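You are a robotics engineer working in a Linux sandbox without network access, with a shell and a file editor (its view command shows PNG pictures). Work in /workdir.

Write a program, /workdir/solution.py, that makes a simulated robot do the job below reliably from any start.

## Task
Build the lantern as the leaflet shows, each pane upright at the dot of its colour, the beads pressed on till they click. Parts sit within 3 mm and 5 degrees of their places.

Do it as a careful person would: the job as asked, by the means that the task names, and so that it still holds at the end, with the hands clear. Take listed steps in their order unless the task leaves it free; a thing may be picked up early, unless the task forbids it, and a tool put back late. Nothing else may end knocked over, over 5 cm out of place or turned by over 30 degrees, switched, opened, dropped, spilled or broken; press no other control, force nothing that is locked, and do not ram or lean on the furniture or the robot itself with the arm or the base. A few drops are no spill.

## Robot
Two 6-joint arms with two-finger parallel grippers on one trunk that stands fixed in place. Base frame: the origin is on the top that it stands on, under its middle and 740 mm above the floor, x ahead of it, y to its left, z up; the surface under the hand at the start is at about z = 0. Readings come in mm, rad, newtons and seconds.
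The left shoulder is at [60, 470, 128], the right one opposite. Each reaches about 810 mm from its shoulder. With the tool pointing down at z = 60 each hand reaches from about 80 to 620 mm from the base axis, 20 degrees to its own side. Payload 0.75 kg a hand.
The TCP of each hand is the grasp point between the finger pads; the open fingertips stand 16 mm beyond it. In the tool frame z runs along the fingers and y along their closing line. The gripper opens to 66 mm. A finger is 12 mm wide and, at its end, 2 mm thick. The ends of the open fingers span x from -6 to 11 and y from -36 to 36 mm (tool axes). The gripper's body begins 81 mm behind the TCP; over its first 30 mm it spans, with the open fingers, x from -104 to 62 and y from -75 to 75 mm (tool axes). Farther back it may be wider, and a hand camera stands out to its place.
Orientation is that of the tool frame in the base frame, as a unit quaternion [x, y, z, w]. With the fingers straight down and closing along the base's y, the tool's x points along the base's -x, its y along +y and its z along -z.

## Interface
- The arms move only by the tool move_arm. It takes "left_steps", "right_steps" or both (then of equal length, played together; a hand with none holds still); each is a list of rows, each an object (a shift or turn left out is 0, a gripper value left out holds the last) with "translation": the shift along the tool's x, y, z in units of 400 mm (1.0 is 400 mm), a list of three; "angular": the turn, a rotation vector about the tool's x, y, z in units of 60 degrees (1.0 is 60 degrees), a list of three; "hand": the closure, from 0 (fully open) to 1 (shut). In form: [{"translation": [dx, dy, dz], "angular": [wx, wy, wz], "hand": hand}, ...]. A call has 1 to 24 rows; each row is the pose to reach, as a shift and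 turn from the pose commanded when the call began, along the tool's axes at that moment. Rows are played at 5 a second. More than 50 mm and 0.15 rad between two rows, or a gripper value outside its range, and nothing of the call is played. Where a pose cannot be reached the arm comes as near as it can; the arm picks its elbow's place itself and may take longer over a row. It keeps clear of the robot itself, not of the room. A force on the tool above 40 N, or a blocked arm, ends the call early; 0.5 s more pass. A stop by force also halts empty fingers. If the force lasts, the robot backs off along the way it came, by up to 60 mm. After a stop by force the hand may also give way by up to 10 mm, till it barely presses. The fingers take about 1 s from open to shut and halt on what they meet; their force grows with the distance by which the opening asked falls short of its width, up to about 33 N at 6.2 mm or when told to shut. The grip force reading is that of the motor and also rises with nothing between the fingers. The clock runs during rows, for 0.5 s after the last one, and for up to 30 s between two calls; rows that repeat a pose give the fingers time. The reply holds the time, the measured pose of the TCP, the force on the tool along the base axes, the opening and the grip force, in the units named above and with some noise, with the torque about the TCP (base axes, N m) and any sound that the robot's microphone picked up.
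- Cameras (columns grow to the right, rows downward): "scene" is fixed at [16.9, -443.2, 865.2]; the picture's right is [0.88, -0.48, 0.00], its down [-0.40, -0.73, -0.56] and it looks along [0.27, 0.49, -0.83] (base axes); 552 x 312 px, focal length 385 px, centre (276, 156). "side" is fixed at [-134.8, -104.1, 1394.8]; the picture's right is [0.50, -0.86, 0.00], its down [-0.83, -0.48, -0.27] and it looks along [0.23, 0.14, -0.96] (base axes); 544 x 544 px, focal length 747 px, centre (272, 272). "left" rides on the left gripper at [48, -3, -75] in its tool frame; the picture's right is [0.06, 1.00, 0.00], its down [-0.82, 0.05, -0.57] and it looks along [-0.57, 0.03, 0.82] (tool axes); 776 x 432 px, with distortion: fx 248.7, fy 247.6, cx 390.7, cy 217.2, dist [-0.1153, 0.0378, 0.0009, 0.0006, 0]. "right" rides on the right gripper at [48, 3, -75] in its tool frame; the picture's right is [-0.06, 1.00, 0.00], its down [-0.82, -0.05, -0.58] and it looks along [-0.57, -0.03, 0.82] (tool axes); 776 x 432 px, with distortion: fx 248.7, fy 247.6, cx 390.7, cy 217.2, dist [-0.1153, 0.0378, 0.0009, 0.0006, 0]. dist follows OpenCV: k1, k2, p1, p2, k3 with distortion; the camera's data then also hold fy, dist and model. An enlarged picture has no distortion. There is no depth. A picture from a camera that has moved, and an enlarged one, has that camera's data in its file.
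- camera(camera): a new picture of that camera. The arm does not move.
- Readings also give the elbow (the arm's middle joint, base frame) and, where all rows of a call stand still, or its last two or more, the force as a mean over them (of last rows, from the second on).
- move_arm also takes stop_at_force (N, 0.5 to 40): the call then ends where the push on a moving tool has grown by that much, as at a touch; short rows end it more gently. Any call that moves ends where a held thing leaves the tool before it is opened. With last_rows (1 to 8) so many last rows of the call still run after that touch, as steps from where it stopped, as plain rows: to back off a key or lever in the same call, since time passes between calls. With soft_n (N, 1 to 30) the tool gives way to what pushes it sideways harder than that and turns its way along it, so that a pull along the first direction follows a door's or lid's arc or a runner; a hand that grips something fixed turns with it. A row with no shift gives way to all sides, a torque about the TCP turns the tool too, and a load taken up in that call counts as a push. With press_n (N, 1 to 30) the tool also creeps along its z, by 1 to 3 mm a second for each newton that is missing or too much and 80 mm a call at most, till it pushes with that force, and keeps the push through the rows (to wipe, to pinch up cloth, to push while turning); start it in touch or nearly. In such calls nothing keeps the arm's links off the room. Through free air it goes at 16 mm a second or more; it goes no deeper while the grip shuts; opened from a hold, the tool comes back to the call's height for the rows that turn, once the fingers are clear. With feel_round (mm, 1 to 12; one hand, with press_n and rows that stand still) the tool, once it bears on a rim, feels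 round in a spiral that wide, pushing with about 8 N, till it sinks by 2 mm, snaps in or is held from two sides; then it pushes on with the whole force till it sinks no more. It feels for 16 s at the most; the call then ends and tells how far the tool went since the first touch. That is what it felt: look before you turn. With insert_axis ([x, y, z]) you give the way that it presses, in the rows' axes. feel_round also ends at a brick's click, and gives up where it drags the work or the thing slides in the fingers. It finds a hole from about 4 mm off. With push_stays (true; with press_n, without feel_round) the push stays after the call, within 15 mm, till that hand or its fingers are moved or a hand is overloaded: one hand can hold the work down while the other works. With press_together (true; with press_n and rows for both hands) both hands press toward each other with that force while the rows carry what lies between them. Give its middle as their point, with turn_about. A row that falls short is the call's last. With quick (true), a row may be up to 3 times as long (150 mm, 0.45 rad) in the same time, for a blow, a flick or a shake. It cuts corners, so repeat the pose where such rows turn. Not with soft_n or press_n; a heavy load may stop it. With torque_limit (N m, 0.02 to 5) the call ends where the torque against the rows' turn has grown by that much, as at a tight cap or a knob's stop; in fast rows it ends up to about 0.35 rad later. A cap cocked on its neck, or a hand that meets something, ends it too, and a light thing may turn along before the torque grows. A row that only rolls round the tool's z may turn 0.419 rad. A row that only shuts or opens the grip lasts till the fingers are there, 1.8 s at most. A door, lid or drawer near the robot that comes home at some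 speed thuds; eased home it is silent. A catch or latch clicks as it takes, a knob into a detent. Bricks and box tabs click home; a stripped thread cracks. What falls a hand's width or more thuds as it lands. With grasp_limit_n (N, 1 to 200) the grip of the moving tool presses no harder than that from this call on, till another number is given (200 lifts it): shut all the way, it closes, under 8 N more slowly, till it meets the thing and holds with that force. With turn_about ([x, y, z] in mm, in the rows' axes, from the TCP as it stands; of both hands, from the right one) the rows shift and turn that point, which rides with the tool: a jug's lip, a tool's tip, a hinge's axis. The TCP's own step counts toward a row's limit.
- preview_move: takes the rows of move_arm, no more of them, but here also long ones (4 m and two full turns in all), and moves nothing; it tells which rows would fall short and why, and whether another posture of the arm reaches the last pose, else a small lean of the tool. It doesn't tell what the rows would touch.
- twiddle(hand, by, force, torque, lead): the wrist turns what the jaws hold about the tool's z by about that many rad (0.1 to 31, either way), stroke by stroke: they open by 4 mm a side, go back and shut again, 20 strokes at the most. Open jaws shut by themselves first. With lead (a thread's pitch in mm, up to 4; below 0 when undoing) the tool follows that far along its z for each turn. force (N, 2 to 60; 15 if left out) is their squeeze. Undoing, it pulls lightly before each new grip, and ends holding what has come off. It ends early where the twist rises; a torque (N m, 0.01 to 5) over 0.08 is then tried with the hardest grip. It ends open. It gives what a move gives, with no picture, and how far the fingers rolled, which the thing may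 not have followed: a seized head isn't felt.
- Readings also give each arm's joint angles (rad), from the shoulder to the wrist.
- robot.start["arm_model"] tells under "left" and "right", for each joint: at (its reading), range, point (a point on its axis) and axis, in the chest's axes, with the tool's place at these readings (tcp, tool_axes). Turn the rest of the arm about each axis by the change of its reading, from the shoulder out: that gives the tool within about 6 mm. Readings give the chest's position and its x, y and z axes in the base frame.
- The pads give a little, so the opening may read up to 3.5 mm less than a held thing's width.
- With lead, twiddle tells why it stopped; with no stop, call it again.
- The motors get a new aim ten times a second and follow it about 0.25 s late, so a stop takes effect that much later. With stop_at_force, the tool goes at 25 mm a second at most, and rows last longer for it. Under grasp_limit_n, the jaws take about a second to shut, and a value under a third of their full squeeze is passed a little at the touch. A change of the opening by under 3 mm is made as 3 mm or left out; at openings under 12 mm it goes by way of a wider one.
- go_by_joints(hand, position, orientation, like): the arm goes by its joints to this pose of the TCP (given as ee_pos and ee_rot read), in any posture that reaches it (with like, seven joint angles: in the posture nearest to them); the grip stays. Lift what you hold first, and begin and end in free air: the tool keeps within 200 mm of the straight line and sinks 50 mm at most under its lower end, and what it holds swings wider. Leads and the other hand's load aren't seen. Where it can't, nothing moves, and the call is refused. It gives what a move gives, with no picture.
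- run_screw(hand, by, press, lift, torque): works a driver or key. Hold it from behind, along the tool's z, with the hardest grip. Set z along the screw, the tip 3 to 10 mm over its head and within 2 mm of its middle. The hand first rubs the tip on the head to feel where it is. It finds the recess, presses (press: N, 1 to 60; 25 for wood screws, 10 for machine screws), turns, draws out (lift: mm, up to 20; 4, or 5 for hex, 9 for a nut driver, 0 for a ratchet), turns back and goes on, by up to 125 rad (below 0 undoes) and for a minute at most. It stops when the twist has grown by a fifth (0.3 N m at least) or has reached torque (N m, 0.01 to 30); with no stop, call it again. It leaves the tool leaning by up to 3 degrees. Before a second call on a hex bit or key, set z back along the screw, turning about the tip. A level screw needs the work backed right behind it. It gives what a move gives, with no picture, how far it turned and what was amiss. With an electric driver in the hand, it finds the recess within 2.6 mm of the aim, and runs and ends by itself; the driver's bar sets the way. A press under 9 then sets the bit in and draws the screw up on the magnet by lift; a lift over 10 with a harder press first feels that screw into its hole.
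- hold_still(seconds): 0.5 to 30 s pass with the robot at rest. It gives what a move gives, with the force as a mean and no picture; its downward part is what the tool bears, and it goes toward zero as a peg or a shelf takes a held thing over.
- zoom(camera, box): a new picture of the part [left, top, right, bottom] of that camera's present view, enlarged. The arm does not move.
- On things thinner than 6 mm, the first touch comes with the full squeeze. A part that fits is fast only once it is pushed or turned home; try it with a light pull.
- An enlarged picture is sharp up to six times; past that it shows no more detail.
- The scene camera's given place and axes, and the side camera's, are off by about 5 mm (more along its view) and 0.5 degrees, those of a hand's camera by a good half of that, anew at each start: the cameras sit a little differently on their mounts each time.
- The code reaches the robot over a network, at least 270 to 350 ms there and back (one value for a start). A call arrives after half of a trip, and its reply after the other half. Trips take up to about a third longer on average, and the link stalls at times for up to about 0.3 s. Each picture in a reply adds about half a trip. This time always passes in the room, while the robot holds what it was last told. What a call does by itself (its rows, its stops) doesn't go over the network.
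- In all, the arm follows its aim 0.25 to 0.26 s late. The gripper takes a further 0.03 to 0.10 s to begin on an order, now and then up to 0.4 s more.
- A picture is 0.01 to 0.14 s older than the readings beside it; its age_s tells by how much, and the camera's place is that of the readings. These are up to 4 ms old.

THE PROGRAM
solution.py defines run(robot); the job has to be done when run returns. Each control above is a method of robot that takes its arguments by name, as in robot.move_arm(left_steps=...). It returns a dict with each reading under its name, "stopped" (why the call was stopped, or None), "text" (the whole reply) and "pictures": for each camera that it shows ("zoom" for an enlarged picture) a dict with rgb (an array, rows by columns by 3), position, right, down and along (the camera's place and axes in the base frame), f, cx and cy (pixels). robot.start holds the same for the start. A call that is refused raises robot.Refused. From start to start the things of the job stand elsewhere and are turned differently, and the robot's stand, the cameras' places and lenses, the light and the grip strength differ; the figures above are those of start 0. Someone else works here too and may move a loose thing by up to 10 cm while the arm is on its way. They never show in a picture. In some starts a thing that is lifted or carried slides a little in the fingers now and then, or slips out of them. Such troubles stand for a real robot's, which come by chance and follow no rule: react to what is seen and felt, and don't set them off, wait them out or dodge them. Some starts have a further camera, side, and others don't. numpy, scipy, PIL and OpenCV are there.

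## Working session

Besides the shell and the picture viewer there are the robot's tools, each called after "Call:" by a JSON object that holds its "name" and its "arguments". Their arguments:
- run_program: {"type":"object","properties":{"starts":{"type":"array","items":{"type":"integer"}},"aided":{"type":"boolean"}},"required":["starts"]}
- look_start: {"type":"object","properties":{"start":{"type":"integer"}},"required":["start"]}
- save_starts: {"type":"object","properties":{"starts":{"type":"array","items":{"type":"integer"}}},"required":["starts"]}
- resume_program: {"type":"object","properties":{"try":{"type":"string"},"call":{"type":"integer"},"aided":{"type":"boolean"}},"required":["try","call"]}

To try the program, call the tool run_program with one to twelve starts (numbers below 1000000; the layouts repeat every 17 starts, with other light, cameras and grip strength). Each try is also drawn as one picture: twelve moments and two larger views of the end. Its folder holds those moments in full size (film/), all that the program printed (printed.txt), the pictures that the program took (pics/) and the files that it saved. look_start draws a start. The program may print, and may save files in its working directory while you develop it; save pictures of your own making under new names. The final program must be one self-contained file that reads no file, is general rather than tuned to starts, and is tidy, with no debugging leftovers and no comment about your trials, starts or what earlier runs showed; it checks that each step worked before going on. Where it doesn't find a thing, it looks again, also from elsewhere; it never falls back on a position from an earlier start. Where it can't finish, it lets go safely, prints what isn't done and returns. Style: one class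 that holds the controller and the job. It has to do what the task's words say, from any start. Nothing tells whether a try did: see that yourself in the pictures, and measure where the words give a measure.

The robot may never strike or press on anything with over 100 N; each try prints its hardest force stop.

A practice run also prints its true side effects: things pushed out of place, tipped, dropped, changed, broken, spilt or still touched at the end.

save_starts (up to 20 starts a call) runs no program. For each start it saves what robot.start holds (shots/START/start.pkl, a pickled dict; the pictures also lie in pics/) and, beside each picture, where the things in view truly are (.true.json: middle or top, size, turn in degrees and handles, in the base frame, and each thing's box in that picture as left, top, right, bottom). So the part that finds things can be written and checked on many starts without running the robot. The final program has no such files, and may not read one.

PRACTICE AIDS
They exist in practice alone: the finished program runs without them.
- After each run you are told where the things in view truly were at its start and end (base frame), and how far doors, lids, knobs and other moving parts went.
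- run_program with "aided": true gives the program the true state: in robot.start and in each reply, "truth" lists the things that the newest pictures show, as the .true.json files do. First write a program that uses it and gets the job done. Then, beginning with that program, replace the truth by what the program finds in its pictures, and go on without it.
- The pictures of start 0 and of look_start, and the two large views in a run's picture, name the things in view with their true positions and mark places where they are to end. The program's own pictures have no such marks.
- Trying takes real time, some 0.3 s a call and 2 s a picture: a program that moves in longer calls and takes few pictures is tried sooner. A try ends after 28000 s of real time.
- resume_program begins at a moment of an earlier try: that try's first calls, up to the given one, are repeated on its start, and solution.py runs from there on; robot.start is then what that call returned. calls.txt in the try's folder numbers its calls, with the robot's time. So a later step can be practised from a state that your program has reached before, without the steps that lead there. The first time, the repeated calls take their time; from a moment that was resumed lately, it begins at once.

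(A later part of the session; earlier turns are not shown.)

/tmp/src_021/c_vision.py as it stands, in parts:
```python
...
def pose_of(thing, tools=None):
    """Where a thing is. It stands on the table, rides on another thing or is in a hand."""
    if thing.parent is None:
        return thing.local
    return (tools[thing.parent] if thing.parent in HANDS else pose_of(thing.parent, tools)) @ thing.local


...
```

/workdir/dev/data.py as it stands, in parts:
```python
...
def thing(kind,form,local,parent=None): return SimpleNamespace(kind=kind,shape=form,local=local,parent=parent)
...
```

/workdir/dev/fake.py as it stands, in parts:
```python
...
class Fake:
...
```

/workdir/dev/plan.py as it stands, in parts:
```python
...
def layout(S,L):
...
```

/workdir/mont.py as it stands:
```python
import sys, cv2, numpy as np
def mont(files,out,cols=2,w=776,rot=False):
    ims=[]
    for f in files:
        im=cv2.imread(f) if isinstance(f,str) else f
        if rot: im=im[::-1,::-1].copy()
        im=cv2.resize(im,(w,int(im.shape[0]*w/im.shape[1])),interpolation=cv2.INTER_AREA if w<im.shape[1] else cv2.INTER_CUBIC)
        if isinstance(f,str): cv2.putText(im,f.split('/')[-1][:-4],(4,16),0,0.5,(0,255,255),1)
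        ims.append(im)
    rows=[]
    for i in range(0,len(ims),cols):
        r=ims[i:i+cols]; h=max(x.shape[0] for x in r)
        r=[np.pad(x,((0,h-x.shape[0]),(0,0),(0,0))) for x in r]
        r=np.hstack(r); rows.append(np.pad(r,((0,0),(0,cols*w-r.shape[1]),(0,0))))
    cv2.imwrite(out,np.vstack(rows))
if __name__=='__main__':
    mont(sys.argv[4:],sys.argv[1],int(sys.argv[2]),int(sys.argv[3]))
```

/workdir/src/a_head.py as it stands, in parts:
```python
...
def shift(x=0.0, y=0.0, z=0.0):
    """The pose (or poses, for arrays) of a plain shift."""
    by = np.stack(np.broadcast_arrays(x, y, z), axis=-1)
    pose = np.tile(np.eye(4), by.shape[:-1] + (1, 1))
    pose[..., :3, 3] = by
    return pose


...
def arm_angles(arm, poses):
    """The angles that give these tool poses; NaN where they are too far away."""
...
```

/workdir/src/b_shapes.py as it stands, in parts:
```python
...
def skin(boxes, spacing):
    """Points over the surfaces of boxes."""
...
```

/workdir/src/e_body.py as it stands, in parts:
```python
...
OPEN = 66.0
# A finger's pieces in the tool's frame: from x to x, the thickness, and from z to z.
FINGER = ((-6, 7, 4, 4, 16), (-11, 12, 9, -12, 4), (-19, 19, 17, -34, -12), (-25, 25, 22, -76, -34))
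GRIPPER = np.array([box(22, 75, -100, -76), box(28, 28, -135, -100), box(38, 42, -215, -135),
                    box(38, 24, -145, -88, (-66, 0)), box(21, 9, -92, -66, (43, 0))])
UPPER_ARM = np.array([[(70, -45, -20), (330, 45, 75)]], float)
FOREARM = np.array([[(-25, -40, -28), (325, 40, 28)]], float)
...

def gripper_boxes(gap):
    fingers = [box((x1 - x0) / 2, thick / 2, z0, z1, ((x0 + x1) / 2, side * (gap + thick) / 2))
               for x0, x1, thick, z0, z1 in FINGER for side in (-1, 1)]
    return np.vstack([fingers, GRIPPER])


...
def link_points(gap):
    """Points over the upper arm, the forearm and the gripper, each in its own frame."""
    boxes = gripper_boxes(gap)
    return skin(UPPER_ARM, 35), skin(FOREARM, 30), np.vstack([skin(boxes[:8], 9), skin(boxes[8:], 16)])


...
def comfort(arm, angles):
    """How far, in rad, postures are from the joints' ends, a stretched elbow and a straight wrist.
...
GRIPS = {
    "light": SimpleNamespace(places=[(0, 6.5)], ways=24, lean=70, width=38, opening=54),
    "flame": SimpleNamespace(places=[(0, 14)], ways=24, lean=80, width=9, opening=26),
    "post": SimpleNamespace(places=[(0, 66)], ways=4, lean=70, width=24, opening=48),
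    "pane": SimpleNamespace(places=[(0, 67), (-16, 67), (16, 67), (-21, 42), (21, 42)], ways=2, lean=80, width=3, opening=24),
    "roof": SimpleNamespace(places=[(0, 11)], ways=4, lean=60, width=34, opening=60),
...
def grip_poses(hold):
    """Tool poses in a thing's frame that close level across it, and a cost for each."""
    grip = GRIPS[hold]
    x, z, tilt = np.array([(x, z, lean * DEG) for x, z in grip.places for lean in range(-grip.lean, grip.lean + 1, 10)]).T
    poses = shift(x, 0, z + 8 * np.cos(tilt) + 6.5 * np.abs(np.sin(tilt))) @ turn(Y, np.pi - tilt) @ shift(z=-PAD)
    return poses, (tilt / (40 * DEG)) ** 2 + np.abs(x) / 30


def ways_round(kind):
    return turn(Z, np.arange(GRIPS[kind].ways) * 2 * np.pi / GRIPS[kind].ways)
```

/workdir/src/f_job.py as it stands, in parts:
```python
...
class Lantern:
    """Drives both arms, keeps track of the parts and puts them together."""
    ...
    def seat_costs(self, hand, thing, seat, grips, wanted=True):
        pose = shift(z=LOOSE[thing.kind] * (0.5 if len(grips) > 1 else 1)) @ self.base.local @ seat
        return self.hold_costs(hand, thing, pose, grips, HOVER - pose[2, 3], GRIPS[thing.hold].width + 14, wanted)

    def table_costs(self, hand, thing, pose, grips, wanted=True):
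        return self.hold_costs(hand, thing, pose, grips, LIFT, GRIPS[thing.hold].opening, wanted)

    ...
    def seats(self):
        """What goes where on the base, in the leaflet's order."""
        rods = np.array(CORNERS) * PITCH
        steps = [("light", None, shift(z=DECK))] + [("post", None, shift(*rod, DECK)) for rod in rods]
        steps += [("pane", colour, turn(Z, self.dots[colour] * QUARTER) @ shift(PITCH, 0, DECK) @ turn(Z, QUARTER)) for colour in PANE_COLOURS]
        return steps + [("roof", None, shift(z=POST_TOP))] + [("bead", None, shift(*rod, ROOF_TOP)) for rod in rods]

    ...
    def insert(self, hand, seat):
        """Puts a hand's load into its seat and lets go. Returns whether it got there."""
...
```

```bash
cd /workdir; cat src/c_vision.py; cat dev/wrap.py dev/stub.py dev/traces.py dev/lg dev/fake.py
```

```text
from b_shapes import *
#<<<

# ---------------------------------------------------------------- pictures

def camera_pose(picture):
    return frame([picture["right"], picture["down"], picture["along"]], picture["position"])


def make_view(picture, pose, balance):
    """A picture with its camera's pose and the colour that the table has in it."""
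    return SimpleNamespace(rgb=picture["rgb"], balance=np.float32(balance), focal=picture["f"], pose=pose,
                           centre=np.array([picture["cx"], picture["cy"]]), maps={}, tools={}, robot=[])


def table_grey(picture):
    """The colour of the bare table, which is most of what lies between the arms."""
    view = make_view(picture, camera_pose(picture), 1)
    pixels = project(view, np.array(list(itertools.product(range(0, 450, 10), range(-450, 450, 10), [0]))))
    colours = sample(view.rgb, pixels[None, inside(view, pixels)])[0]
    top, low = colours.max(axis=1), colours.min(axis=1)
    return np.median(colours[(top > 60) & (top - low < 0.25 * top)], axis=0)


def colour_map(view, colour, level=0):
    """How much each pixel looks like this colour, from 0 to 255, in a picture halved level times."""
    if (colour, level) in view.maps:
        return view.maps[colour, level]
    if level:
        likeness = cv2.pyrDown(colour_map(view, colour, level - 1))
    elif colour == "dot":
        likeness = np.max([colour_map(view, name) for name in PANE_COLOURS], axis=0)
    else:
        middle, play = COLOURS[colour][:2]
        pale, vivid, dark, bright = np.log(np.float32(COLOURS[colour][2:]))
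        hue, *others = cv2.split(cv2.cvtColor(cv2.GaussianBlur(view.rgb / view.balance, (0, 0), 0.8), cv2.COLOR_RGB2HSV))
        saturation, value = np.log(others[0] + 0.003), np.log(others[1] + 0.003)
        margins = [(play - np.abs(np.abs(np.abs(hue - middle) - 180) - 180)) / 6,
                   np.minimum(saturation - pale, vivid - saturation) / 0.35,
                   np.minimum(value - dark, bright - value) / 0.45]
        likeness = (255 * np.clip(0.5 + np.minimum.reduce(margins), 0, 1)).astype(np.uint8)
    view.maps[colour, level] = likeness
    return likeness


def project(view, points):
    local = apply(inv(view.pose), points)
    return view.centre + view.focal * local[..., :2] / np.maximum(local[..., 2:], 1.0)


def inside(view, pixels, rim=4):
    return np.all((pixels > rim) & (pixels < np.array(view.rgb.shape[1::-1]) - rim), axis=-1)


def sample(image, pixels):
    """An image's values at a two-dimensional array of pixel places."""
    places = (pixels - 0.5).astype(np.float32)
    return np.float32(cv2.remap(image, places, None, cv2.INTER_LINEAR, borderMode=cv2.BORDER_REPLICATE))


def hidden(points, eye, pose, boxes, own=False):
    """Which points these boxes hide from the eye. A box doesn't hide its own skin."""
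    back = inv(pose)
    start = apply(back, points)[:, None]
    way = apply(back, eye) - start + 1e-9
    cuts = (boxes[:, 0] + 0.3 - start) / way, (boxes[:, 1] - 0.3 - start) / way
    hit = np.maximum(np.minimum(*cuts).max(axis=2), 0) < np.minimum(np.maximum(*cuts).min(axis=2), 1)
    if own:
        hit &= ~np.all((start > boxes[:, 0] - 0.3) & (start < boxes[:, 1] + 0.3), axis=2)
    return hit.any(axis=1)


def pose_of(thing, tools=None):
    """Where a thing is. It stands on the table, rides on another thing or is in a hand."""
    if thing.parent is None:
        return thing.local
    return (tools[thing.parent] if thing.parent in HANDS else pose_of(thing.parent, tools)) @ thing.local


def outline(view, thing, scene, most=300):
    """Points along those edges of a thing that the view should show."""
    pose, eye, rows = pose_of(thing, view.tools), view.pose[:3, 3], thing.shape.edges
    sight = apply(inv(pose), eye) - rows[:, :3]
    front, other = np.sum(sight * rows[:, 6:9], axis=1) > 0, np.sum(sight * rows[:, 9:12], axis=1) > 0
    index = np.flatnonzero(np.where(rows[:, 15] > 0, front | other, front ^ other))
    ends = project(view, apply(pose, rows[index, :6].reshape(-1, 2, 3)))
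    lengths = np.minimum(np.linalg.norm(ends[:, 1] - ends[:, 0], axis=1), 1200) / 3 + 1e-9
    places = np.interp(np.arange(0.5, lengths.sum()), np.r_[0, np.cumsum(lengths)], np.arange(len(index) + 1))
    index, part = index[places.astype(int)], places[:, None] % 1
    points = apply(pose, rows[index, :3] * (1 - part) + rows[index, 3:6] * part)
    keep = np.flatnonzero(inside(view, project(view, points)))
    keep = keep[::len(keep) // (2 * most) + 1]
    keep = keep[~hidden(points[keep], eye, pose, thing.shape.boxes, own=True)]
    for solid in view.robot + [(pose_of(t, view.tools), t.shape.boxes) for t in scene if t is not thing]:
        keep = keep[~hidden(points[keep], eye, *solid)]
    keep = keep[::len(keep) // most + 1]
    index, points = index[keep], points[keep]
    pixels = project(view, points)
    along = unit(project(view, points + 0.1 * unit(rows[index, 3:6] - rows[index, :3]) @ pose[:3, :3].T) - pixels)
    normals = along[:, ::-1] * (-1, 1)
    outward = np.sum(normals * (project(view, points + 0.1 * rows[index, 12:15] @ pose[:3, :3].T) - pixels), axis=1)
    painted = np.all(rows[index, 6:9] == rows[index, 9:12], axis=1)
    return SimpleNamespace(view=view, thing=thing, points=points, pixels=pixels,
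                           normals=normals * np.where(outward < 0, -1, 1)[:, None], colours=thing.shape.colours[index],
                           outer=((front ^ other)[index] | painted) & np.any(rows[index, 12:15] != 0, axis=1))


def colour_step(line, moves, level, reach):
    """How much of their colour lies inside and outside the points of an outline, for each of
    several ways to move them. The picture is halved level times."""
    sides = np.zeros((2,) + moves.shape[:2])
    for colour in np.unique(line.colours):
        image, rows = colour_map(line.view, colour, level), line.colours == colour
        pixels = (line.pixels[rows] + moves[:, rows] - 0.5) / 2 ** level + 0.5
        sides[:, :, rows] = [sample(image, pixels + side * reach * line.normals[rows]) for side in (-1, 1)]
    return sides / 255


def edge_candidates(line, reach, count=3):
    """The offsets in pixels of the clearest edges across each point, and how well each would do."""
    steps = np.arange(-reach - 3, reach + 3.1, 0.5)
    across = line.pixels[:, None] + steps[:, None] * line.normals[:, None]
    along = line.normals[:, None, ::-1] * (-1, 1)
    profile = np.mean([sample(line.view.rgb, across + side * along) for side in (-1.5, 0, 1.5)], axis=0)
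    profile /= line.view.balance
    slope = np.linalg.norm(gaussian_filter1d(profile, 1.4, axis=1, order=1), axis=2)
    slope /= profile.mean(axis=2) + 0.4
    middle = slope[:, 1:-1]
    peaks = middle * ((middle > slope[:, :-2]) & (middle >= slope[:, 2:]) & (np.abs(steps[1:-1]) <= reach))
    best = np.argsort(-peaks, axis=1)[:, :count]
    before, peak, after = (np.take_along_axis(slope, best + i, axis=1) for i in range(3))
    offsets = steps[best + 1] + 0.25 * np.clip((before - after) / np.minimum(before - 2 * peak + after, -1e-9), -1, 1)
    within = colour_step(line, offsets.T[..., None] * line.normals, 0, 2.5)[0].T
    return offsets, np.clip(np.take_along_axis(peaks, best, axis=1) / 0.025 - 0.2, 0, 1) * (0.25 + 0.75 * within)


# ---------------------------------------------------------------- fitting
# An unknown is a thing or a view whose pose may be off by a play: six standard deviations, of
# shifts and turns in the axes of whatever carries it.

def pivot(unknown, view):
    """The frame in which an unknown's play is meant."""
    if hasattr(unknown, "rgb"):
        return unknown.pose
    carrier = pose_of(unknown, view.tools) @ inv(unknown.local)
    return carrier if unknown.parent in HANDS else carrier @ shift(*unknown.local[:3, 3])


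def nudge(unknown, six):
    if hasattr(unknown, "rgb"):
        unknown.pose = unknown.pose @ twist(six)
    else:
        about = np.eye(4) if unknown.parent in HANDS else shift(*unknown.local[:3, 3])
        unknown.local = about @ twist(six) @ inv(about) @ unknown.local


def rides_on(thing, carrier):
    return thing is carrier or (thing.parent not in (None,) + HANDS and rides_on(thing.parent, carrier))


def pixel_slopes(line, unknowns):
    """How the pixels of an outline move with each unknown, per unit of its play."""
    slopes = np.zeros((len(line.points), 2, len(unknowns), 6))
    for i, (unknown, play) in enumerate(unknowns):
        if unknown is line.view or rides_on(line.thing, unknown):
            about = pivot(unknown, line.view)
            axes = about[:3, :3].T[:, None] * (-1 if unknown is line.view else 1)
            turned = np.cross(axes, line.points - about[:3, 3])
            moves = np.concatenate([np.broadcast_to(axes, turned.shape), turned]) * np.reshape(play, (6, 1, 1))
            slopes[:, :, i] = np.moveaxis(project(line.view, line.points + 1e-3 * moves) - line.pixels, 0, -1) * 1e3
    return slopes.reshape(len(line.points), 2, 6 * len(unknowns))


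def outlines(views, unknowns, scene, most):
    things = [t for t in scene if any(rides_on(t, unknown) for unknown, _ in unknowns)]
    lines = [outline(view, thing, scene, most) for view in views for thing in things]
    return [line for line in lines if line.outer.sum() > 3]


def seek(views, unknown, play, scene, thing=None):
    """Moves one unknown, within its play, to where the outlines best part the colours. Returns
    how well they then do, from 0 to 1."""
    lines = outlines(views, [(thing or unknown, play)], scene, 120)
    if not lines:
        return 0.0
    slopes = [pixel_slopes(line, [(unknown, play)]) for line in lines]
    across = np.vstack([np.einsum("np,npk->nk", line.normals, s) for line, s in zip(lines, slopes)])
    spread, ways = np.linalg.eigh(across.T @ across / len(across))
    spread = np.sqrt(np.maximum(spread, 1e-9))
    rng = np.random.default_rng(0)
    tries = np.vstack([np.zeros(6), rng.normal(0, 1.3, (900, 6))])
    top = int(np.clip(np.log2(spread[-1] / 3), 1, 4))
    for level in [top] + list(range(top, 0, -1)) + [1]:
        gain = sum(np.subtract(*colour_step(line, np.moveaxis(s @ tries.T, -1, 0), level, 1.2)) @ line.outer
                   for line, s in zip(lines, slopes)) / sum(line.outer.sum() for line in lines)
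        order = np.argsort(0.003 * np.sum(tries ** 2, axis=1) - gain)
        best = tries[order[:12]]
        jitter = rng.normal(size=(300, 6)) * np.minimum(0.5, 0.6 * 2 ** level / spread) * rng.uniform(0.2, 1, (300, 1))
        tries = np.vstack([best, best[np.arange(300) % 12] + jitter @ ways.T])
    nudge(unknown, best[0] * play)
    return float(gain[order[0]])


def refine(views, unknowns, scene, reaches=(6, 3, 2)):
    """Fits the unknowns to the edges in the views. Returns, for each thing seen, the share of its
    outline that was found and the number of points looked at."""
    total, shares = np.zeros(6 * len(unknowns)), {}
    things = [(unknown, play) for unknown, play in unknowns if not hasattr(unknown, "rgb")]
    for reach in reaches:
        lines = outlines(views, things, scene, 300)
        if not lines:
            return {}
        slopes = np.vstack([np.einsum("np,npk->nk", line.normals, pixel_slopes(line, unknowns)) for line in lines])
        offsets, merits = map(np.vstack, zip(*(edge_candidates(line, reach) for line in lines)))
        step, rows = np.zeros_like(total), np.arange(len(slopes))
        for scale in np.geomspace(reach, max(0.6, reach / 4), 6):
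            weights = merits * np.exp(-0.5 * ((offsets - (slopes @ step)[:, None]) / scale) ** 2)
            choice = weights.argmax(axis=1)
            weighted = slopes.T * weights[rows, choice] / max(1.0, scale) ** 2
            step = np.linalg.solve(weighted @ slopes + np.eye(len(step)), weighted @ offsets[rows, choice] - total)
        total += step
        for (unknown, play), six in zip(unknowns, step.reshape(-1, 6)):
            nudge(unknown, six * play)
    found = (merits * (np.abs(offsets - (slopes @ step)[:, None]) < 1.2)).max(axis=1) > 0.35
    for line, hits in zip(lines, np.split(found, np.cumsum([len(line.points) for line in lines]))):
        shares.setdefault(id(line.thing), []).extend(hits[line.outer])
    return {key: (np.mean(hits), len(hits)) for key, hits in shares.items()}


# ---------------------------------------------------------------- finding things on the table

CELL = 4.0
GRID_FROM, GRID_SIZE = np.array([-260.0, -760.0]), (270, 380)


def evidence(views, colour, z, known):
    """A map of the plane at height z: how much the views agree on this colour there."""
    if (colour, z) not in known:
        total = weight = 0
        for view in views:
            rays = inv(view.pose)[:3] @ [[CELL, 0, GRID_FROM[0]], [0, CELL, GRID_FROM[1]], [0, 0, z], [0, 0, 1]]
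            lens = np.array([[view.focal, 0, view.centre[0] - 0.5], [0, view.focal, view.centre[1] - 0.5], [0, 0, 1]])
            ahead = rays[2, 0] * np.arange(GRID_SIZE[0]) + rays[2, 1] * np.arange(GRID_SIZE[1])[:, None] + rays[2, 2] > 50
            found, free = (cv2.warpPerspective(image, lens @ rays, GRID_SIZE, flags=cv2.INTER_LINEAR | cv2.WARP_INVERSE_MAP) / 255
                           for image in (colour_map(view, colour), 255 - colour_map(view, "robot")))
            total, weight = total + found * ahead, weight + np.maximum(found, free) * ahead
        known[colour, z] = (total / (weight + 0.2 + 0.08 * len(views))).astype(np.float32)
    return known[colour, z]


def likely_places(views, form, known, scene):
    """Poses for a shape on the table, the likeliest first, that leave room for what is in the
    scene by the time that each is asked for."""
    turns = turn(Z, np.arange(0, 360 / form.symmetry, 15 if form.symmetry > 1 else 10) * DEG)
    scores = np.zeros((len(turns),) + GRID_SIZE[::-1], np.float32)
    for score, turned in zip(scores, turns):
        for weight, colour, points in form.signs:
            for x, y, z in apply(turned, points):
                moved = np.array([[1, 0, -x / CELL], [0, 1, -y / CELL]])
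                score += weight / len(points) * cv2.warpAffine(evidence(views, colour, round(z), known), moved, GRID_SIZE)
    best, radius = scores.max(axis=0), np.abs(form.boxes[0, :, :2]).min()
    while True:
        for thing in scene:
            if thing.parent is None:
                foot = cv2.convexHull(np.int32((apply(thing.local, thing.shape.cloud)[:, :2] - GRID_FROM) / CELL + 0.5))
                cv2.fillConvexPoly(best, foot, -9)
                cv2.polylines(best, [foot], True, -9, int(1.2 * radius / CELL) + 1)
        row, column = np.unravel_index(best.argmax(), best.shape)
        cv2.circle(best, (int(column), int(row)), int(max(20, 0.8 * np.abs(form.boxes[0, :, :2]).max()) / CELL), -9, -1)
        yield shift(*GRID_FROM + CELL * np.array([column, row])) @ turns[scores[:, row, column].argmax()]
"""Development wrapper: logs, overlays, checkpoints."""
import sys,os,pickle,time,traceback,glob; sys.path[:0]=['/workdir/dev','/workdir']
import numpy as np, cv2
np.set_printoptions(precision=2,suppress=True,linewidth=200)
cv2.setNumThreads(1)
class Spy:
    def __init__(s,robot,log): s.r=robot; s.n=0; s.start=robot.start; s.Refused=robot.Refused; s.log=log; s.truth=robot.start.get('truth'); s.t=robot.start.get('time',0)
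    def __getattr__(s,name):
        def f(**k):
            s.n+=1
            try: r=getattr(s.r,name)(**k)
            except s.Refused as e: s.log('REFUSED',name,e); raise
            s.t=r.get('time',s.t); s.last=r
            if r.get('truth'): s.truth=r['truth']
            extra=[l for l in r['text'].split('\n') if l and not l.startswith(('time','left_','right_','chest','left joints','right joints','stops so far'))]
            if name not in('zoom','camera') and (extra or r['stopped']): s.log('  NOTE',name,r['stopped'],extra)
            return r
        return f
def make(M):
    class Dev(M.Lantern):
        def __init__(s,robot,state=None):
            s.logf=open('log.txt','w'); spy=Spy(robot,s.log); s.npic=0; s.t0=time.time()
            if state: vars(s).update(pickle.load(open(state,'rb'))); s.robot=spy; spy.n=s.calls
            else: M.Lantern.__init__(s,spy)
        def log(s,*a): print(f'[{s.robot.n} {s.robot.t:.0f}s]',*a,file=s.logf,flush=True)
        def save(s,tag):
            s.calls=s.robot.n; pickle.dump({k:v for k,v in vars(s).items() if k not in('robot','logf','t0')},open(f'ck_{s.calls:04d}_{tag}.pkl','wb')); s.log('CHECKPOINT',tag,f'real {time.time()-s.t0:.0f} cpu {time.process_time():.0f}')
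        def draw(s,views,tag,things=None):
            for v in views:
                im=np.clip(v.rgb/v.balance*120,0,255).astype(np.uint8)[...,::-1].copy()
                for t in things or s.scene:
                    l=M.outline(v,t,s.scene+[x for x in things or [] if not any(x is y for y in s.scene)],250)
                    for (x,y),o in zip(l.pixels,l.outer): cv2.circle(im,(int(x),int(y)),1 if o else 0,(0,255,0) if o else (255,0,255),-1)
                s.npic+=1; cv2.putText(im,f'{s.npic} c{s.robot.n} {tag}',(4,18),0,.6,(0,255,255),2); cv2.imwrite(f'v{s.npic:03d}_{tag}.jpg',im)
    def trace(name,show=lambda s,a,r:'',before=None):
        if not hasattr(M.Lantern,name): return
        f=getattr(M.Lantern,name)
        def g(s,*a,**k):
            if before: before(s,a)
            try: r=f(s,*a,**k)
            except Exception as e:
                if not getattr(e,'seen',0): e.seen=1; s.log('RAISE in',name,repr(e))
                raise
            x=show(s,a,r)
            if x is not None: s.log(name,x)
            return r
        setattr(Dev,name,g)
    import importlib.util
    exec(open('/workdir/dev/traces.py').read(),dict(M=M,trace=trace,np=np,Dev=Dev,pickle=pickle))
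    return Dev
def where(M,P): v=M.untwist(P); return f'({v[0]:.1f} {v[1]:.1f} {v[2]:.1f}|{np.degrees(v[3]):.1f} {np.degrees(v[4]):.1f} {np.degrees(v[5]):.1f})'
import sys; sys.path[:0]=['/workdir/src','/workdir/dev']
import f_job as M, wrap as Wr
def run(robot):
    Wr.make(M)(robot).build()
from wrap import where
W=lambda P:where(M,P)
def spy(name):
    f=getattr(M,name); f=getattr(f,'orig',f)
    def g(*a,**k): r=f(*a,**k); setattr(M,'last_'+name,r); return r
    g.orig=f; setattr(M,name,g)
for n in('seek','refine','solve_errors'): spy(n)
shares=lambda s:' '.join(f'{t.kind[:2]}{int(100*M.last_refine[id(t)][0])}/{M.last_refine[id(t)][1]}' for t in s.scene if id(t) in M.last_refine)
trace('find_base',lambda s,a,r:W(r.local))
trace('calibrate',lambda s,a,r:(pickle.dump(a[0],open('shots.pkl','wb')),f'{r} {W(s.base.local)} {s.dots} {M.last_solve_errors[2] if r else 0}')[1])
trace('find',lambda s,a,r:a[0]+' '+' '.join(f'{t.likeness:.2f}@{t.local[0,3]:.0f},{t.local[1,3]:.0f}' for t in r))
trace('find_panes',lambda s,a,r:' '.join(f'{t.colour}:{t.likeness:.2f}' for t in s.scene if t.parent is a[0]))
trace('survey',lambda s,a,r:s.save('survey'))
trace('locate',lambda s,a,r:(s.draw(a[1],'locate_'+a[0].kind),f'{a[0].kind} {r} gain {M.last_seek:.2f} {shares(s)} {W(a[0].local)}')[1])
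trace('settle',lambda s,a,r:None if r else f'{r} {a[0]} miss {(s.tool(a[0])-a[1])[:3,3]} lead {np.round(s.drives[a[0]].lead*1000)}')
trace('route',lambda s,a,r:None if len(r)<4 else f'{a[0]} {len(r)} legs')
trace('travel',lambda s,a,r:None)
def note(s,hand,seat,tag,foot=None):
    P=s.load(hand).local if s.load(hand) else M.shift(*foot)@M.inv(M.shift(*-seat[:3,3])@seat); pose=seat if foot is not None else s.over(hand,seat,0)
    P=M.inv(pose@P)@s.tool(hand)@P; s.log('  ',tag,W(P),'F',*np.round(s.reply[hand+'_wrist_force']).astype(int))
Dev.note=note
trace('choose',lambda s,a,r:f'{r[0].kind} {r[1]} at {W(M.pose_of(r[0]))} tilt {np.degrees(np.arccos(-r[2][2,2])):.0f}')
trace('close_on',lambda s,a,r:f'gap {s.gap(a[0])} force {s.reply[a[0]+"_gripper_force"]} {W(a[1].local)}')
def before_measure(s,a): s._b=(a[0].local.copy(),s.base.local.copy())
trace('measure',lambda s,a,r:(s.draw(a[1],'measure_'+a[0].kind),f'{r} part {W(a[0].local@M.inv(s._b[0]))} base {W(M.inv(s._b[1])@s.base.local)} {shares(s)} {[round(float(np.degrees(p.local[1,0])),1) for p in s.scene if p.seated and p.kind=="post"]}')[1],before_measure)
trace('take',lambda s,a,r:s.save('took_'+a[1].kind))
trace('line_up',lambda s,a,r:(setattr(s,'lined',(a[0],r)),s.save('lined'),delattr(s,'lined'))[1])
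trace('fit',lambda s,a,r:s.save('fit_'+a[0]))
trace('hand_over',lambda s,a,r:s.save('handed'))
trace('set_down',lambda s,a,r:s.save('set'))
trace('follow_base',lambda s,a,r:W(s.base.local))
trace('take_stock',lambda s,a,r:(s.draw(a[0],'stock') if not r or s.floor==0 else 0,r)[1])
trace('insert',lambda s,a,r:r)
trace('advance',lambda s,a,r:None)
trace('recover',lambda s,a,r:s.save('recovered'),lambda s,a:s.save('trouble'))
#!/bin/bash
# compact log: lg RUN [grep pattern]
grep -E "${2:-.}" /workdir/runs/$1/log.txt | sed -E 's/^\[([0-9]*) [0-9]*s\]/\1/; s/  */ /g; s/\[ /[/g; s/-0\.0\b/0/g; s/\b0\.0\b/0/g' | cut -c1-${3:-190}
"""A kinematic stand-in for the robot, for dry runs without pictures."""
import sys,pickle; sys.path[:0]=['/workdir/src','/workdir/dev','/workdir']
from f_job import *
class Fake:
    class Refused(Exception): pass
    def __init__(s,S):
        s.start=pickle.load(open(f'/workdir/shots/{S}/start.pkl','rb')); s.r={k:v for k,v in s.start.items() if k!='pictures'}; s.T={}; s.rows=0; s.calls=0
        for h in HANDS: s.T[h]=shift(*s.r[h+'_ee_pos']); s.T[h][:3,:3]=Rotation.from_quat(s.r[h+'_ee_rot']).as_matrix()
    def out(s):
        s.calls+=1
        for h in HANDS: s.r[h+'_ee_pos']=s.T[h][:3,3].tolist(); s.r[h+'_ee_rot']=Rotation.from_matrix(s.T[h][:3,:3]).as_quat().tolist()
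        return dict(s.r,text='',stopped=None)
    def move_arm(s,**k):
        for h in HANDS:
            last=np.eye(4)
            for row in k.get(h+'_steps',[]):
                P=twist(np.r_[np.array(row['translation'])*400,np.array(row['angular'])*np.pi/3]); d=untwist(inv(last)@P); last=P; s.rows+=1
                if np.linalg.norm(d[:3])>50 or np.linalg.norm(d[3:])>.15: raise s.Refused(f'step {d}')
                if 'hand' in row: s.r[h+'_finger_gap']=66*(1-row['hand'])
            s.T[h]=s.T[h]@last
        return s.out()
    def go_by_joints(s,hand,position,orientation,like):
        s.T[hand]=shift(*position); s.T[hand][:3,:3]=Rotation.from_quat(orientation).as_matrix(); return s.out()
    def zoom(s,camera,box):
        p=dict(s.start['pictures'][camera])
        if camera in HANDS:
            T0=shift(*s.start[camera+'_ee_pos']); T0[:3,:3]=Rotation.from_quat(s.start[camera+'_ee_rot']).as_matrix()
            C=s.T[camera]@inv(T0)@camera_pose(p); p.update(right=C[:3,0],down=C[:3,1],along=C[:3,2],position=C[:3,3])
        return dict(pictures=dict(zoom=p))
```

```bash
cd /workdir; ls runs | tail -20; ls runs/021*9* | grep measure_pane | head -40
```

```text
013_start4
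014_start0
014_start9
015_start9
016_start9
017_start0
017_start9
018_start9
019_start9
020_start9
021_start0
021_start1
021_start2
021_start5
021_start7
021_start9
022_start1
023_start1
024_start1
025_start1
v061_measure_pane.jpg
v062_measure_pane.jpg
v063_measure_pane.jpg
v064_measure_pane.jpg
v065_measure_pane.jpg
v066_measure_pane.jpg
v067_measure_pane.jpg
v070_measure_pane.jpg
v071_measure_pane.jpg
v072_measure_pane.jpg
v073_measure_pane.jpg
v074_measure_pane.jpg
v075_measure_pane.jpg
v076_measure_pane.jpg
v077_measure_pane.jpg
v078_measure_pane.jpg
v079_measure_pane.jpg
v080_measure_pane.jpg
v081_measure_pane.jpg
v084_measure_pane.jpg
v085_measure_pane.jpg
v086_measure_pane.jpg
v087_measure_pane.jpg
v088_measure_pane.jpg
v089_measure_pane.jpg
v090_measure_pane.jpg
v093_measure_pane.jpg
v094_measure_pane.jpg
v095_measure_pane.jpg
v096_measure_pane.jpg
v097_measure_pane.jpg
v098_measure_pane.jpg
v099_measure_pane.jpg
```

```bash
cd /workdir; d=runs/021_start9; python3 mont.py m1.png 2 776 $d/v062_measure_pane.jpg $d/v063_measure_pane.jpg $d/v071_measure_pane.jpg $d/v085_measure_pane.jpg $d/v094_measure_pane.jpg $d/v076_measure_pane.jpg; echo ok
```

```text
ok
```

View /workdir/m1.png

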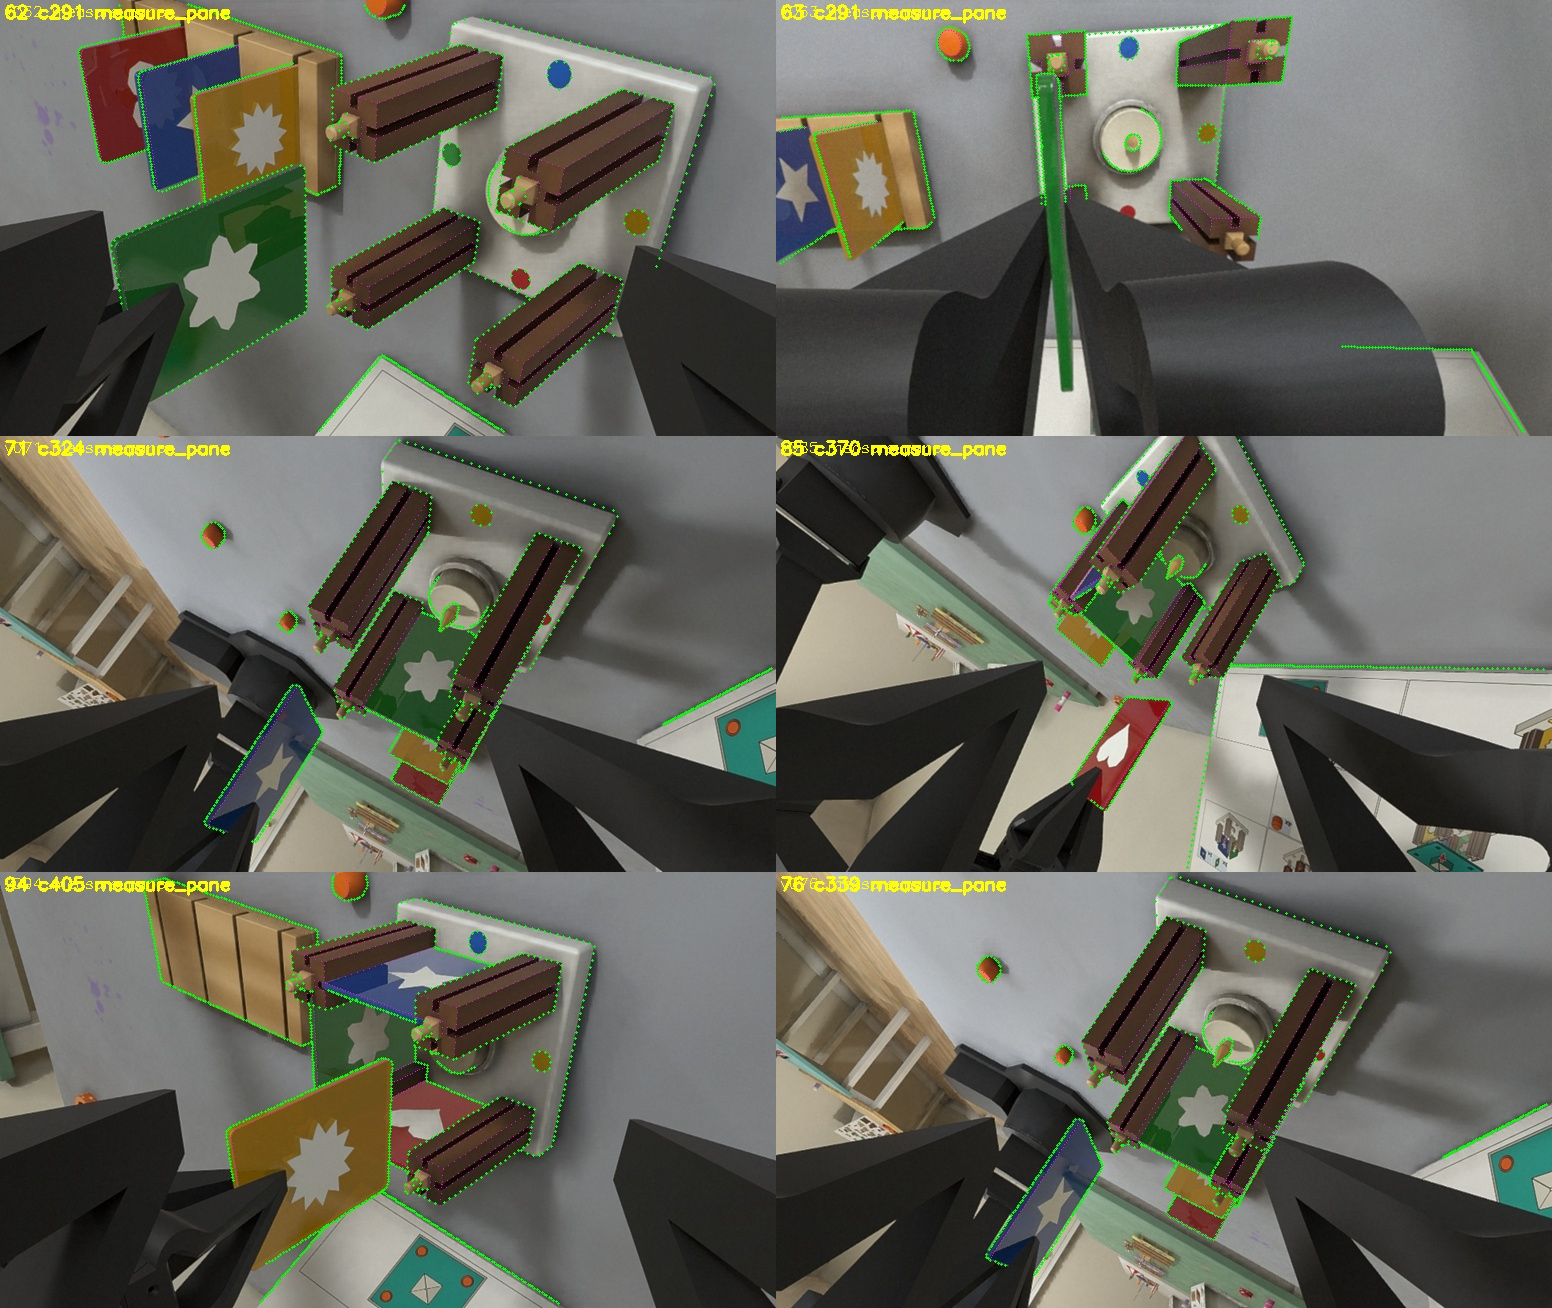

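```bash
cd /workdir; python3 - <<'E'
import re
p='src/e_body.py'; s=open(p).read()
s=s.replace('''# A finger's pieces in the tool's frame: from x to x, the thickness, and from z to z.
FINGER = ((-6, 7, 4, 4, 16), (-11, 12, 9, -12, 4), (-19, 19, 17, -34, -12), (-25, 25, 22, -76, -34))
GRIPPER = np.array([box(22, 75, -100, -76),''','''FINGER_CUTS = (16, 7, 0, -7, -14, -21, -28, -36, -46, -79)    # along the tool's z, between a finger's pieces
GRIPPER = np.array([box(22, 75, -100, -79),''')
s=s.replace('''def gripper_boxes(gap):
    fingers = [box((x1 - x0) / 2, thick / 2, z0, z1, ((x0 + x1) / 2, side * (gap + thick) / 2))
               for x0, x1, thick, z0, z1 in FINGER for side in (-1, 1)]
    return np.vstack([fingers, GRIPPER])
''','''def finger_boxes(gap):
    """The fingers, which grow wider and thicker from their tips back."""
    boxes = []
    for front, back in itertools.pairwise(FINGER_CUTS):
        behind = 16 - (front + back) / 2
        wide, thick = np.clip(4.7 + 0.31 * behind, 6.5, 25), min(2 + 0.35 * behind, 22)
        boxes += [box(wide, thick / 2, back, front, (0, side * (gap + thick) / 2)) for side in (-1, 1)]
    return np.array(boxes)


def gripper_boxes(gap):
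    return np.vstack([finger_boxes(gap), GRIPPER])
''')
s=s.replace('''    boxes = gripper_boxes(gap)
    return skin(UPPER_ARM, 35), skin(FOREARM, 30), np.vstack([skin(boxes[:8], 9), skin(boxes[8:], 16)])''','''    return skin(UPPER_ARM, 35), skin(FOREARM, 30), np.vstack([skin(finger_boxes(gap), 12), skin(GRIPPER, 16)])''')
open(p,'w').write(s)
E
cat > /tmp/leans.py <<'E'
import sys; sys.path.insert(0,'/workdir/dev')
from plan import *
print([len(x) for x in link_points(17)])
for S in map(int,sys.argv[1:]):
    L=Lantern(Fake(S)); layout(S,L)
    for kind,colour,seat in L.seats():
        things=[t for t in L.scene if t.kind==kind and t.colour==colour and not t.seated]; thing=things[0]
        if kind=='pane':
            grips,_=grip_poses('pane'); n=len(grips)//len(GRIPS['pane'].places); o=f'{S} {colour[:3]}'
            for h in HANDS:
                pose=shift(z=4)@L.base.local@seat; tools=pose@ways_round('pane')[:1,None]@grips[:n]; 
                r=[]
                for w in ways_round('pane'):
                    tools=pose@w@grips[:n]
                    a=arm_angles(L.arms[h],np.stack([tools,tools@shift(z=-BACK),shift(z=HOVER-24)@tools])); sp=comfort(L.arms[h],a).min(axis=0)
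                    r.append(''.join('#' if x>0.04 else '.' for x in sp))
                c=L.seat_costs(h,thing,seat,grips).min(axis=0); t=L.table_costs(h,thing,pose_of(thing),grips).min(axis=0)
                o+=f' {h[0]} {r[0]}|{r[1]} seat{np.isfinite(c).sum()} tab{np.isfinite(t).sum()} both{np.isfinite(c+t).sum()}'
            print(o)
        thing.parent,thing.local,thing.seated=L.base,seat,True
E
python3 /tmp/leans.py 2 3 5 6 11 13 14 15 16
```

```text
[116, 134, 946]
2 gre l ...######........|.....####...##... seat15 tab0 both0 r .................|................. seat0 tab41 both0
2 blu l .....####...#....|..#######........ seat15 tab20 both3 r .................|................. seat0 tab45 both0
2 red l ...######........|....#####...#.... seat15 tab0 both0 r .................|................. seat0 tab43 both0
2 yel l .....####...##...|...######........ seat15 tab35 both9 r ...#.............|................. seat0 tab45 both0
3 gre l ......###....#...|...######........ seat13 tab0 both0 r ...####..........|.........#..##... seat12 tab42 both9
3 blu l ...######........|.....####...##... seat16 tab0 both0 r .................|................. seat0 tab39 both0
3 red l ......####..##...|..#######........ seat17 tab0 both0 r ...######........|.....####........ seat12 tab49 both12
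3 yel l ...######........|......###...##... seat15 tab0 both0 r .........####....|....#............ seat11 tab41 both5
5 gre l .................|......#######.... seat15 tab11 both0 r ..............##.|...####.......... seat7 tab42 both7
5 blu l ...######........|...######........ seat12 tab11 both3 r .......###.......|..######......... seat9 tab39 both9
5 red l ...######........|...######........ seat12 tab8 both0 r ..####...........|..............##. seat0 tab40 both0
5 yel l ......#######....|....#####........ seat19 tab18 both3 r ...#####.........|........#........ seat11 tab19 both3
6 gre l ......###....#...|...######........ seat13 tab0 both0 r .................|................. seat0 tab41 both0
6 blu l ...#######.......|..########....... seat13 tab7 both0 r .................|................. seat0 tab44 both0
6 red l ..#######........|.....#####....#.. seat14 tab0 both0 r ..............#..|..#.............. seat0 tab43 both0
6 yel l ...######........|......###........ seat12 tab30 both3 r .................|................. seat0 tab44 both0
11 gre l ....#####...##...|...######........ seat15 tab14 both0 r ...#.............|............##... seat4 tab44 both1
11 blu l ...######........|....#####...##... seat15 tab20 both3 r .................|................. seat0 tab43 both0
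11 red l .....####...#....|...######........ seat16 tab25 both1 r .................|................. seat0 tab42 both0
11 yel l ...######........|.....####...#.... seat16 tab17 both5 r .............##..|..###............ seat3 tab25 both2
13 gre l .............##..|...###........... seat5 tab0 both0 r ...####..........|.............##.# seat7 tab44 both7
13 blu l ..###............|............###.. seat6 tab0 both0 r ..##.............|..............#.. seat0 tab41 both0
13 red l .................|................. seat0 tab0 both0 r ............##...|..#####.......... seat8 tab43 both8
13 yel l ..#..............|..............#.. seat0 tab15 both0 r ............###..|..###............ seat4 tab43 both4
14 gre l ........##.###...|...#####......... seat19 tab0 both0 r ..#####..........|................. seat6 tab50 both6
14 blu l ...######........|...######........ seat12 tab0 both0 r ...###...........|................. seat5 tab45 both5
14 red l ...#####.........|................. seat8 tab0 both0 r .............#...|...####.......... seat8 tab44 both7
14 yel l .................|.......######.... seat13 tab0 both0 r .................|................. seat0 tab46 both0
15 gre l ..#######........|....######....#.. seat14 tab0 both0 r ..#..............|..............##. seat0 tab44 both0
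15 blu l ...#####.........|.......##....##.. seat12 tab0 both0 r .................|...####.......... seat6 tab42 both6
15 red l .......##........|...#####......... seat12 tab0 both0 r ...####..........|............##... seat10 tab44 both10
15 yel l ........#.....#..|..######......... seat12 tab12 both0 r ..............##.|..######......... seat10 tab48 both10
16 gre l ....#########....|....#............ seat19 tab0 both0 r .................|.............#... seat1 tab45 both1
16 blu l ...######........|...######........ seat12 tab0 both0 r .................|................. seat0 tab43 both0
16 red l ...######........|...######........ seat12 tab0 both0 r .................|................. seat0 tab46 both0
16 yel l ....#####........|....#####........ seat12 tab0 both0 r .............#...|...#............. seat2 tab42 both2
```

```bash
cd /workdir; (python3 dev/plan.py 2 3 5 6 11 > /tmp/p1.txt &  python3 dev/plan.py 13 14 15 16 > /tmp/p2.txt; wait); cat /tmp/p1.txt /tmp/p2.txt
```

```text
2 li:L0(3) po:L10(1) po:L10(1) po:L10(1) po:L10(1) pa:R50~L40(3) pa:L40(4) pa:R50~L40(4) pa:L20(1) ro:L20(1) be:L10(2) be:L10(1) be:L10(1) be:L20(2) 13s
3 li:R10(6) po:L10(1) po:L10(1) po:L10(1) po:L20(1) pa:R20(1) pa:R50~L40(3) pa:R10(1) pa:R10(2) ro:L20(1) be:L10(1) be:L10(2) be:R10(1) be:L10(1) 13s
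5 li:L0(3) po:L10(1) po:L10(1) po:L10(1) po:L20(1) pa:R20(1) pa:R10(1) pa:R50~L40(4) pa:L30(3) ro:L20(1) be:L10(1) be:L10(1) be:L10(1) be:R20(1) 11s
6 li:L0(2) po:L10(1) po:L10(1) po:L10(1) po:L10(1) pa:R50~L40(4) pa:R60~L30(2) pa:R60~L30(2) pa:L40(5) ro:L10(1) be:L10(2) be:L10(2) be:L10(1) be:L10(2) 14s
11 li:L0(4) po:L10(1) po:L10(1) po:L10(1) po:L10(1) pa:R50(5) pa:L40(4) pa:L50(4) pa:L30(2) ro:L10(1) be:L10(2) be:L10(1) be:L10(2) be:L10(1) 10s
13 li:L50f(4) po:L50(1) po:L30(1) po:L40(2) po:L10_R30(1) pa:R20(2) pa:R50~L40(3) pa:R20(2) pa:R40(4) ro:L40(1) be:L30(1) be:L20(2) be:R20(1) be:R20(2) 13s
14 li:L0(3) po:L20(1) po:L10(1) po:R20(1) po:L20(2) pa:R20(3) pa:R30(2) pa:R20(1) pa:R50~L30(2) ro:L20(1) be:L10(2) be:L10(1) be:R20(1) be:L10(2) 10s
15 li:L0(2) po:R20(1) po:L10(1) po:L10(1) po:L10(1) pa:R50~L40(4) pa:R20(2) pa:R20(1) pa:R20(1) ro:L10(1) be:L10(2) be:L10(2) be:L10(1) be:R10(1) 10s
16 li:L0(3) po:L0(1) po:L20(1) po:L10(1) po:L30(1) pa:R50(3) pa:R50~L40(4) pa:R50~L40(4) pa:R50(4) ro:L10(1) be:L10(1) be:L10(2) be:L10(1) be:L10(1) 12s
```

```bash
cd /workdir; cat > dev/mem.sh <<'E'
#!/bin/bash
while true; do echo "$(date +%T) $(free -m | awk '/Mem/{print $3}') $(ps -eo rss,cmd --sort=-rss | grep -i python | head -12 | awk '{printf "%d ", $1/1024}')"; sleep 60; done
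E
chmod +x dev/mem.sh; nohup dev/mem.sh > /tmp/mem.log 2>&1 &
cat solution.py
```

```text
import sys; sys.path[:0]=['/workdir/src','/workdir/dev']
import f_job as M, wrap as Wr
def run(robot):
    Wr.make(M)(robot).build()
```

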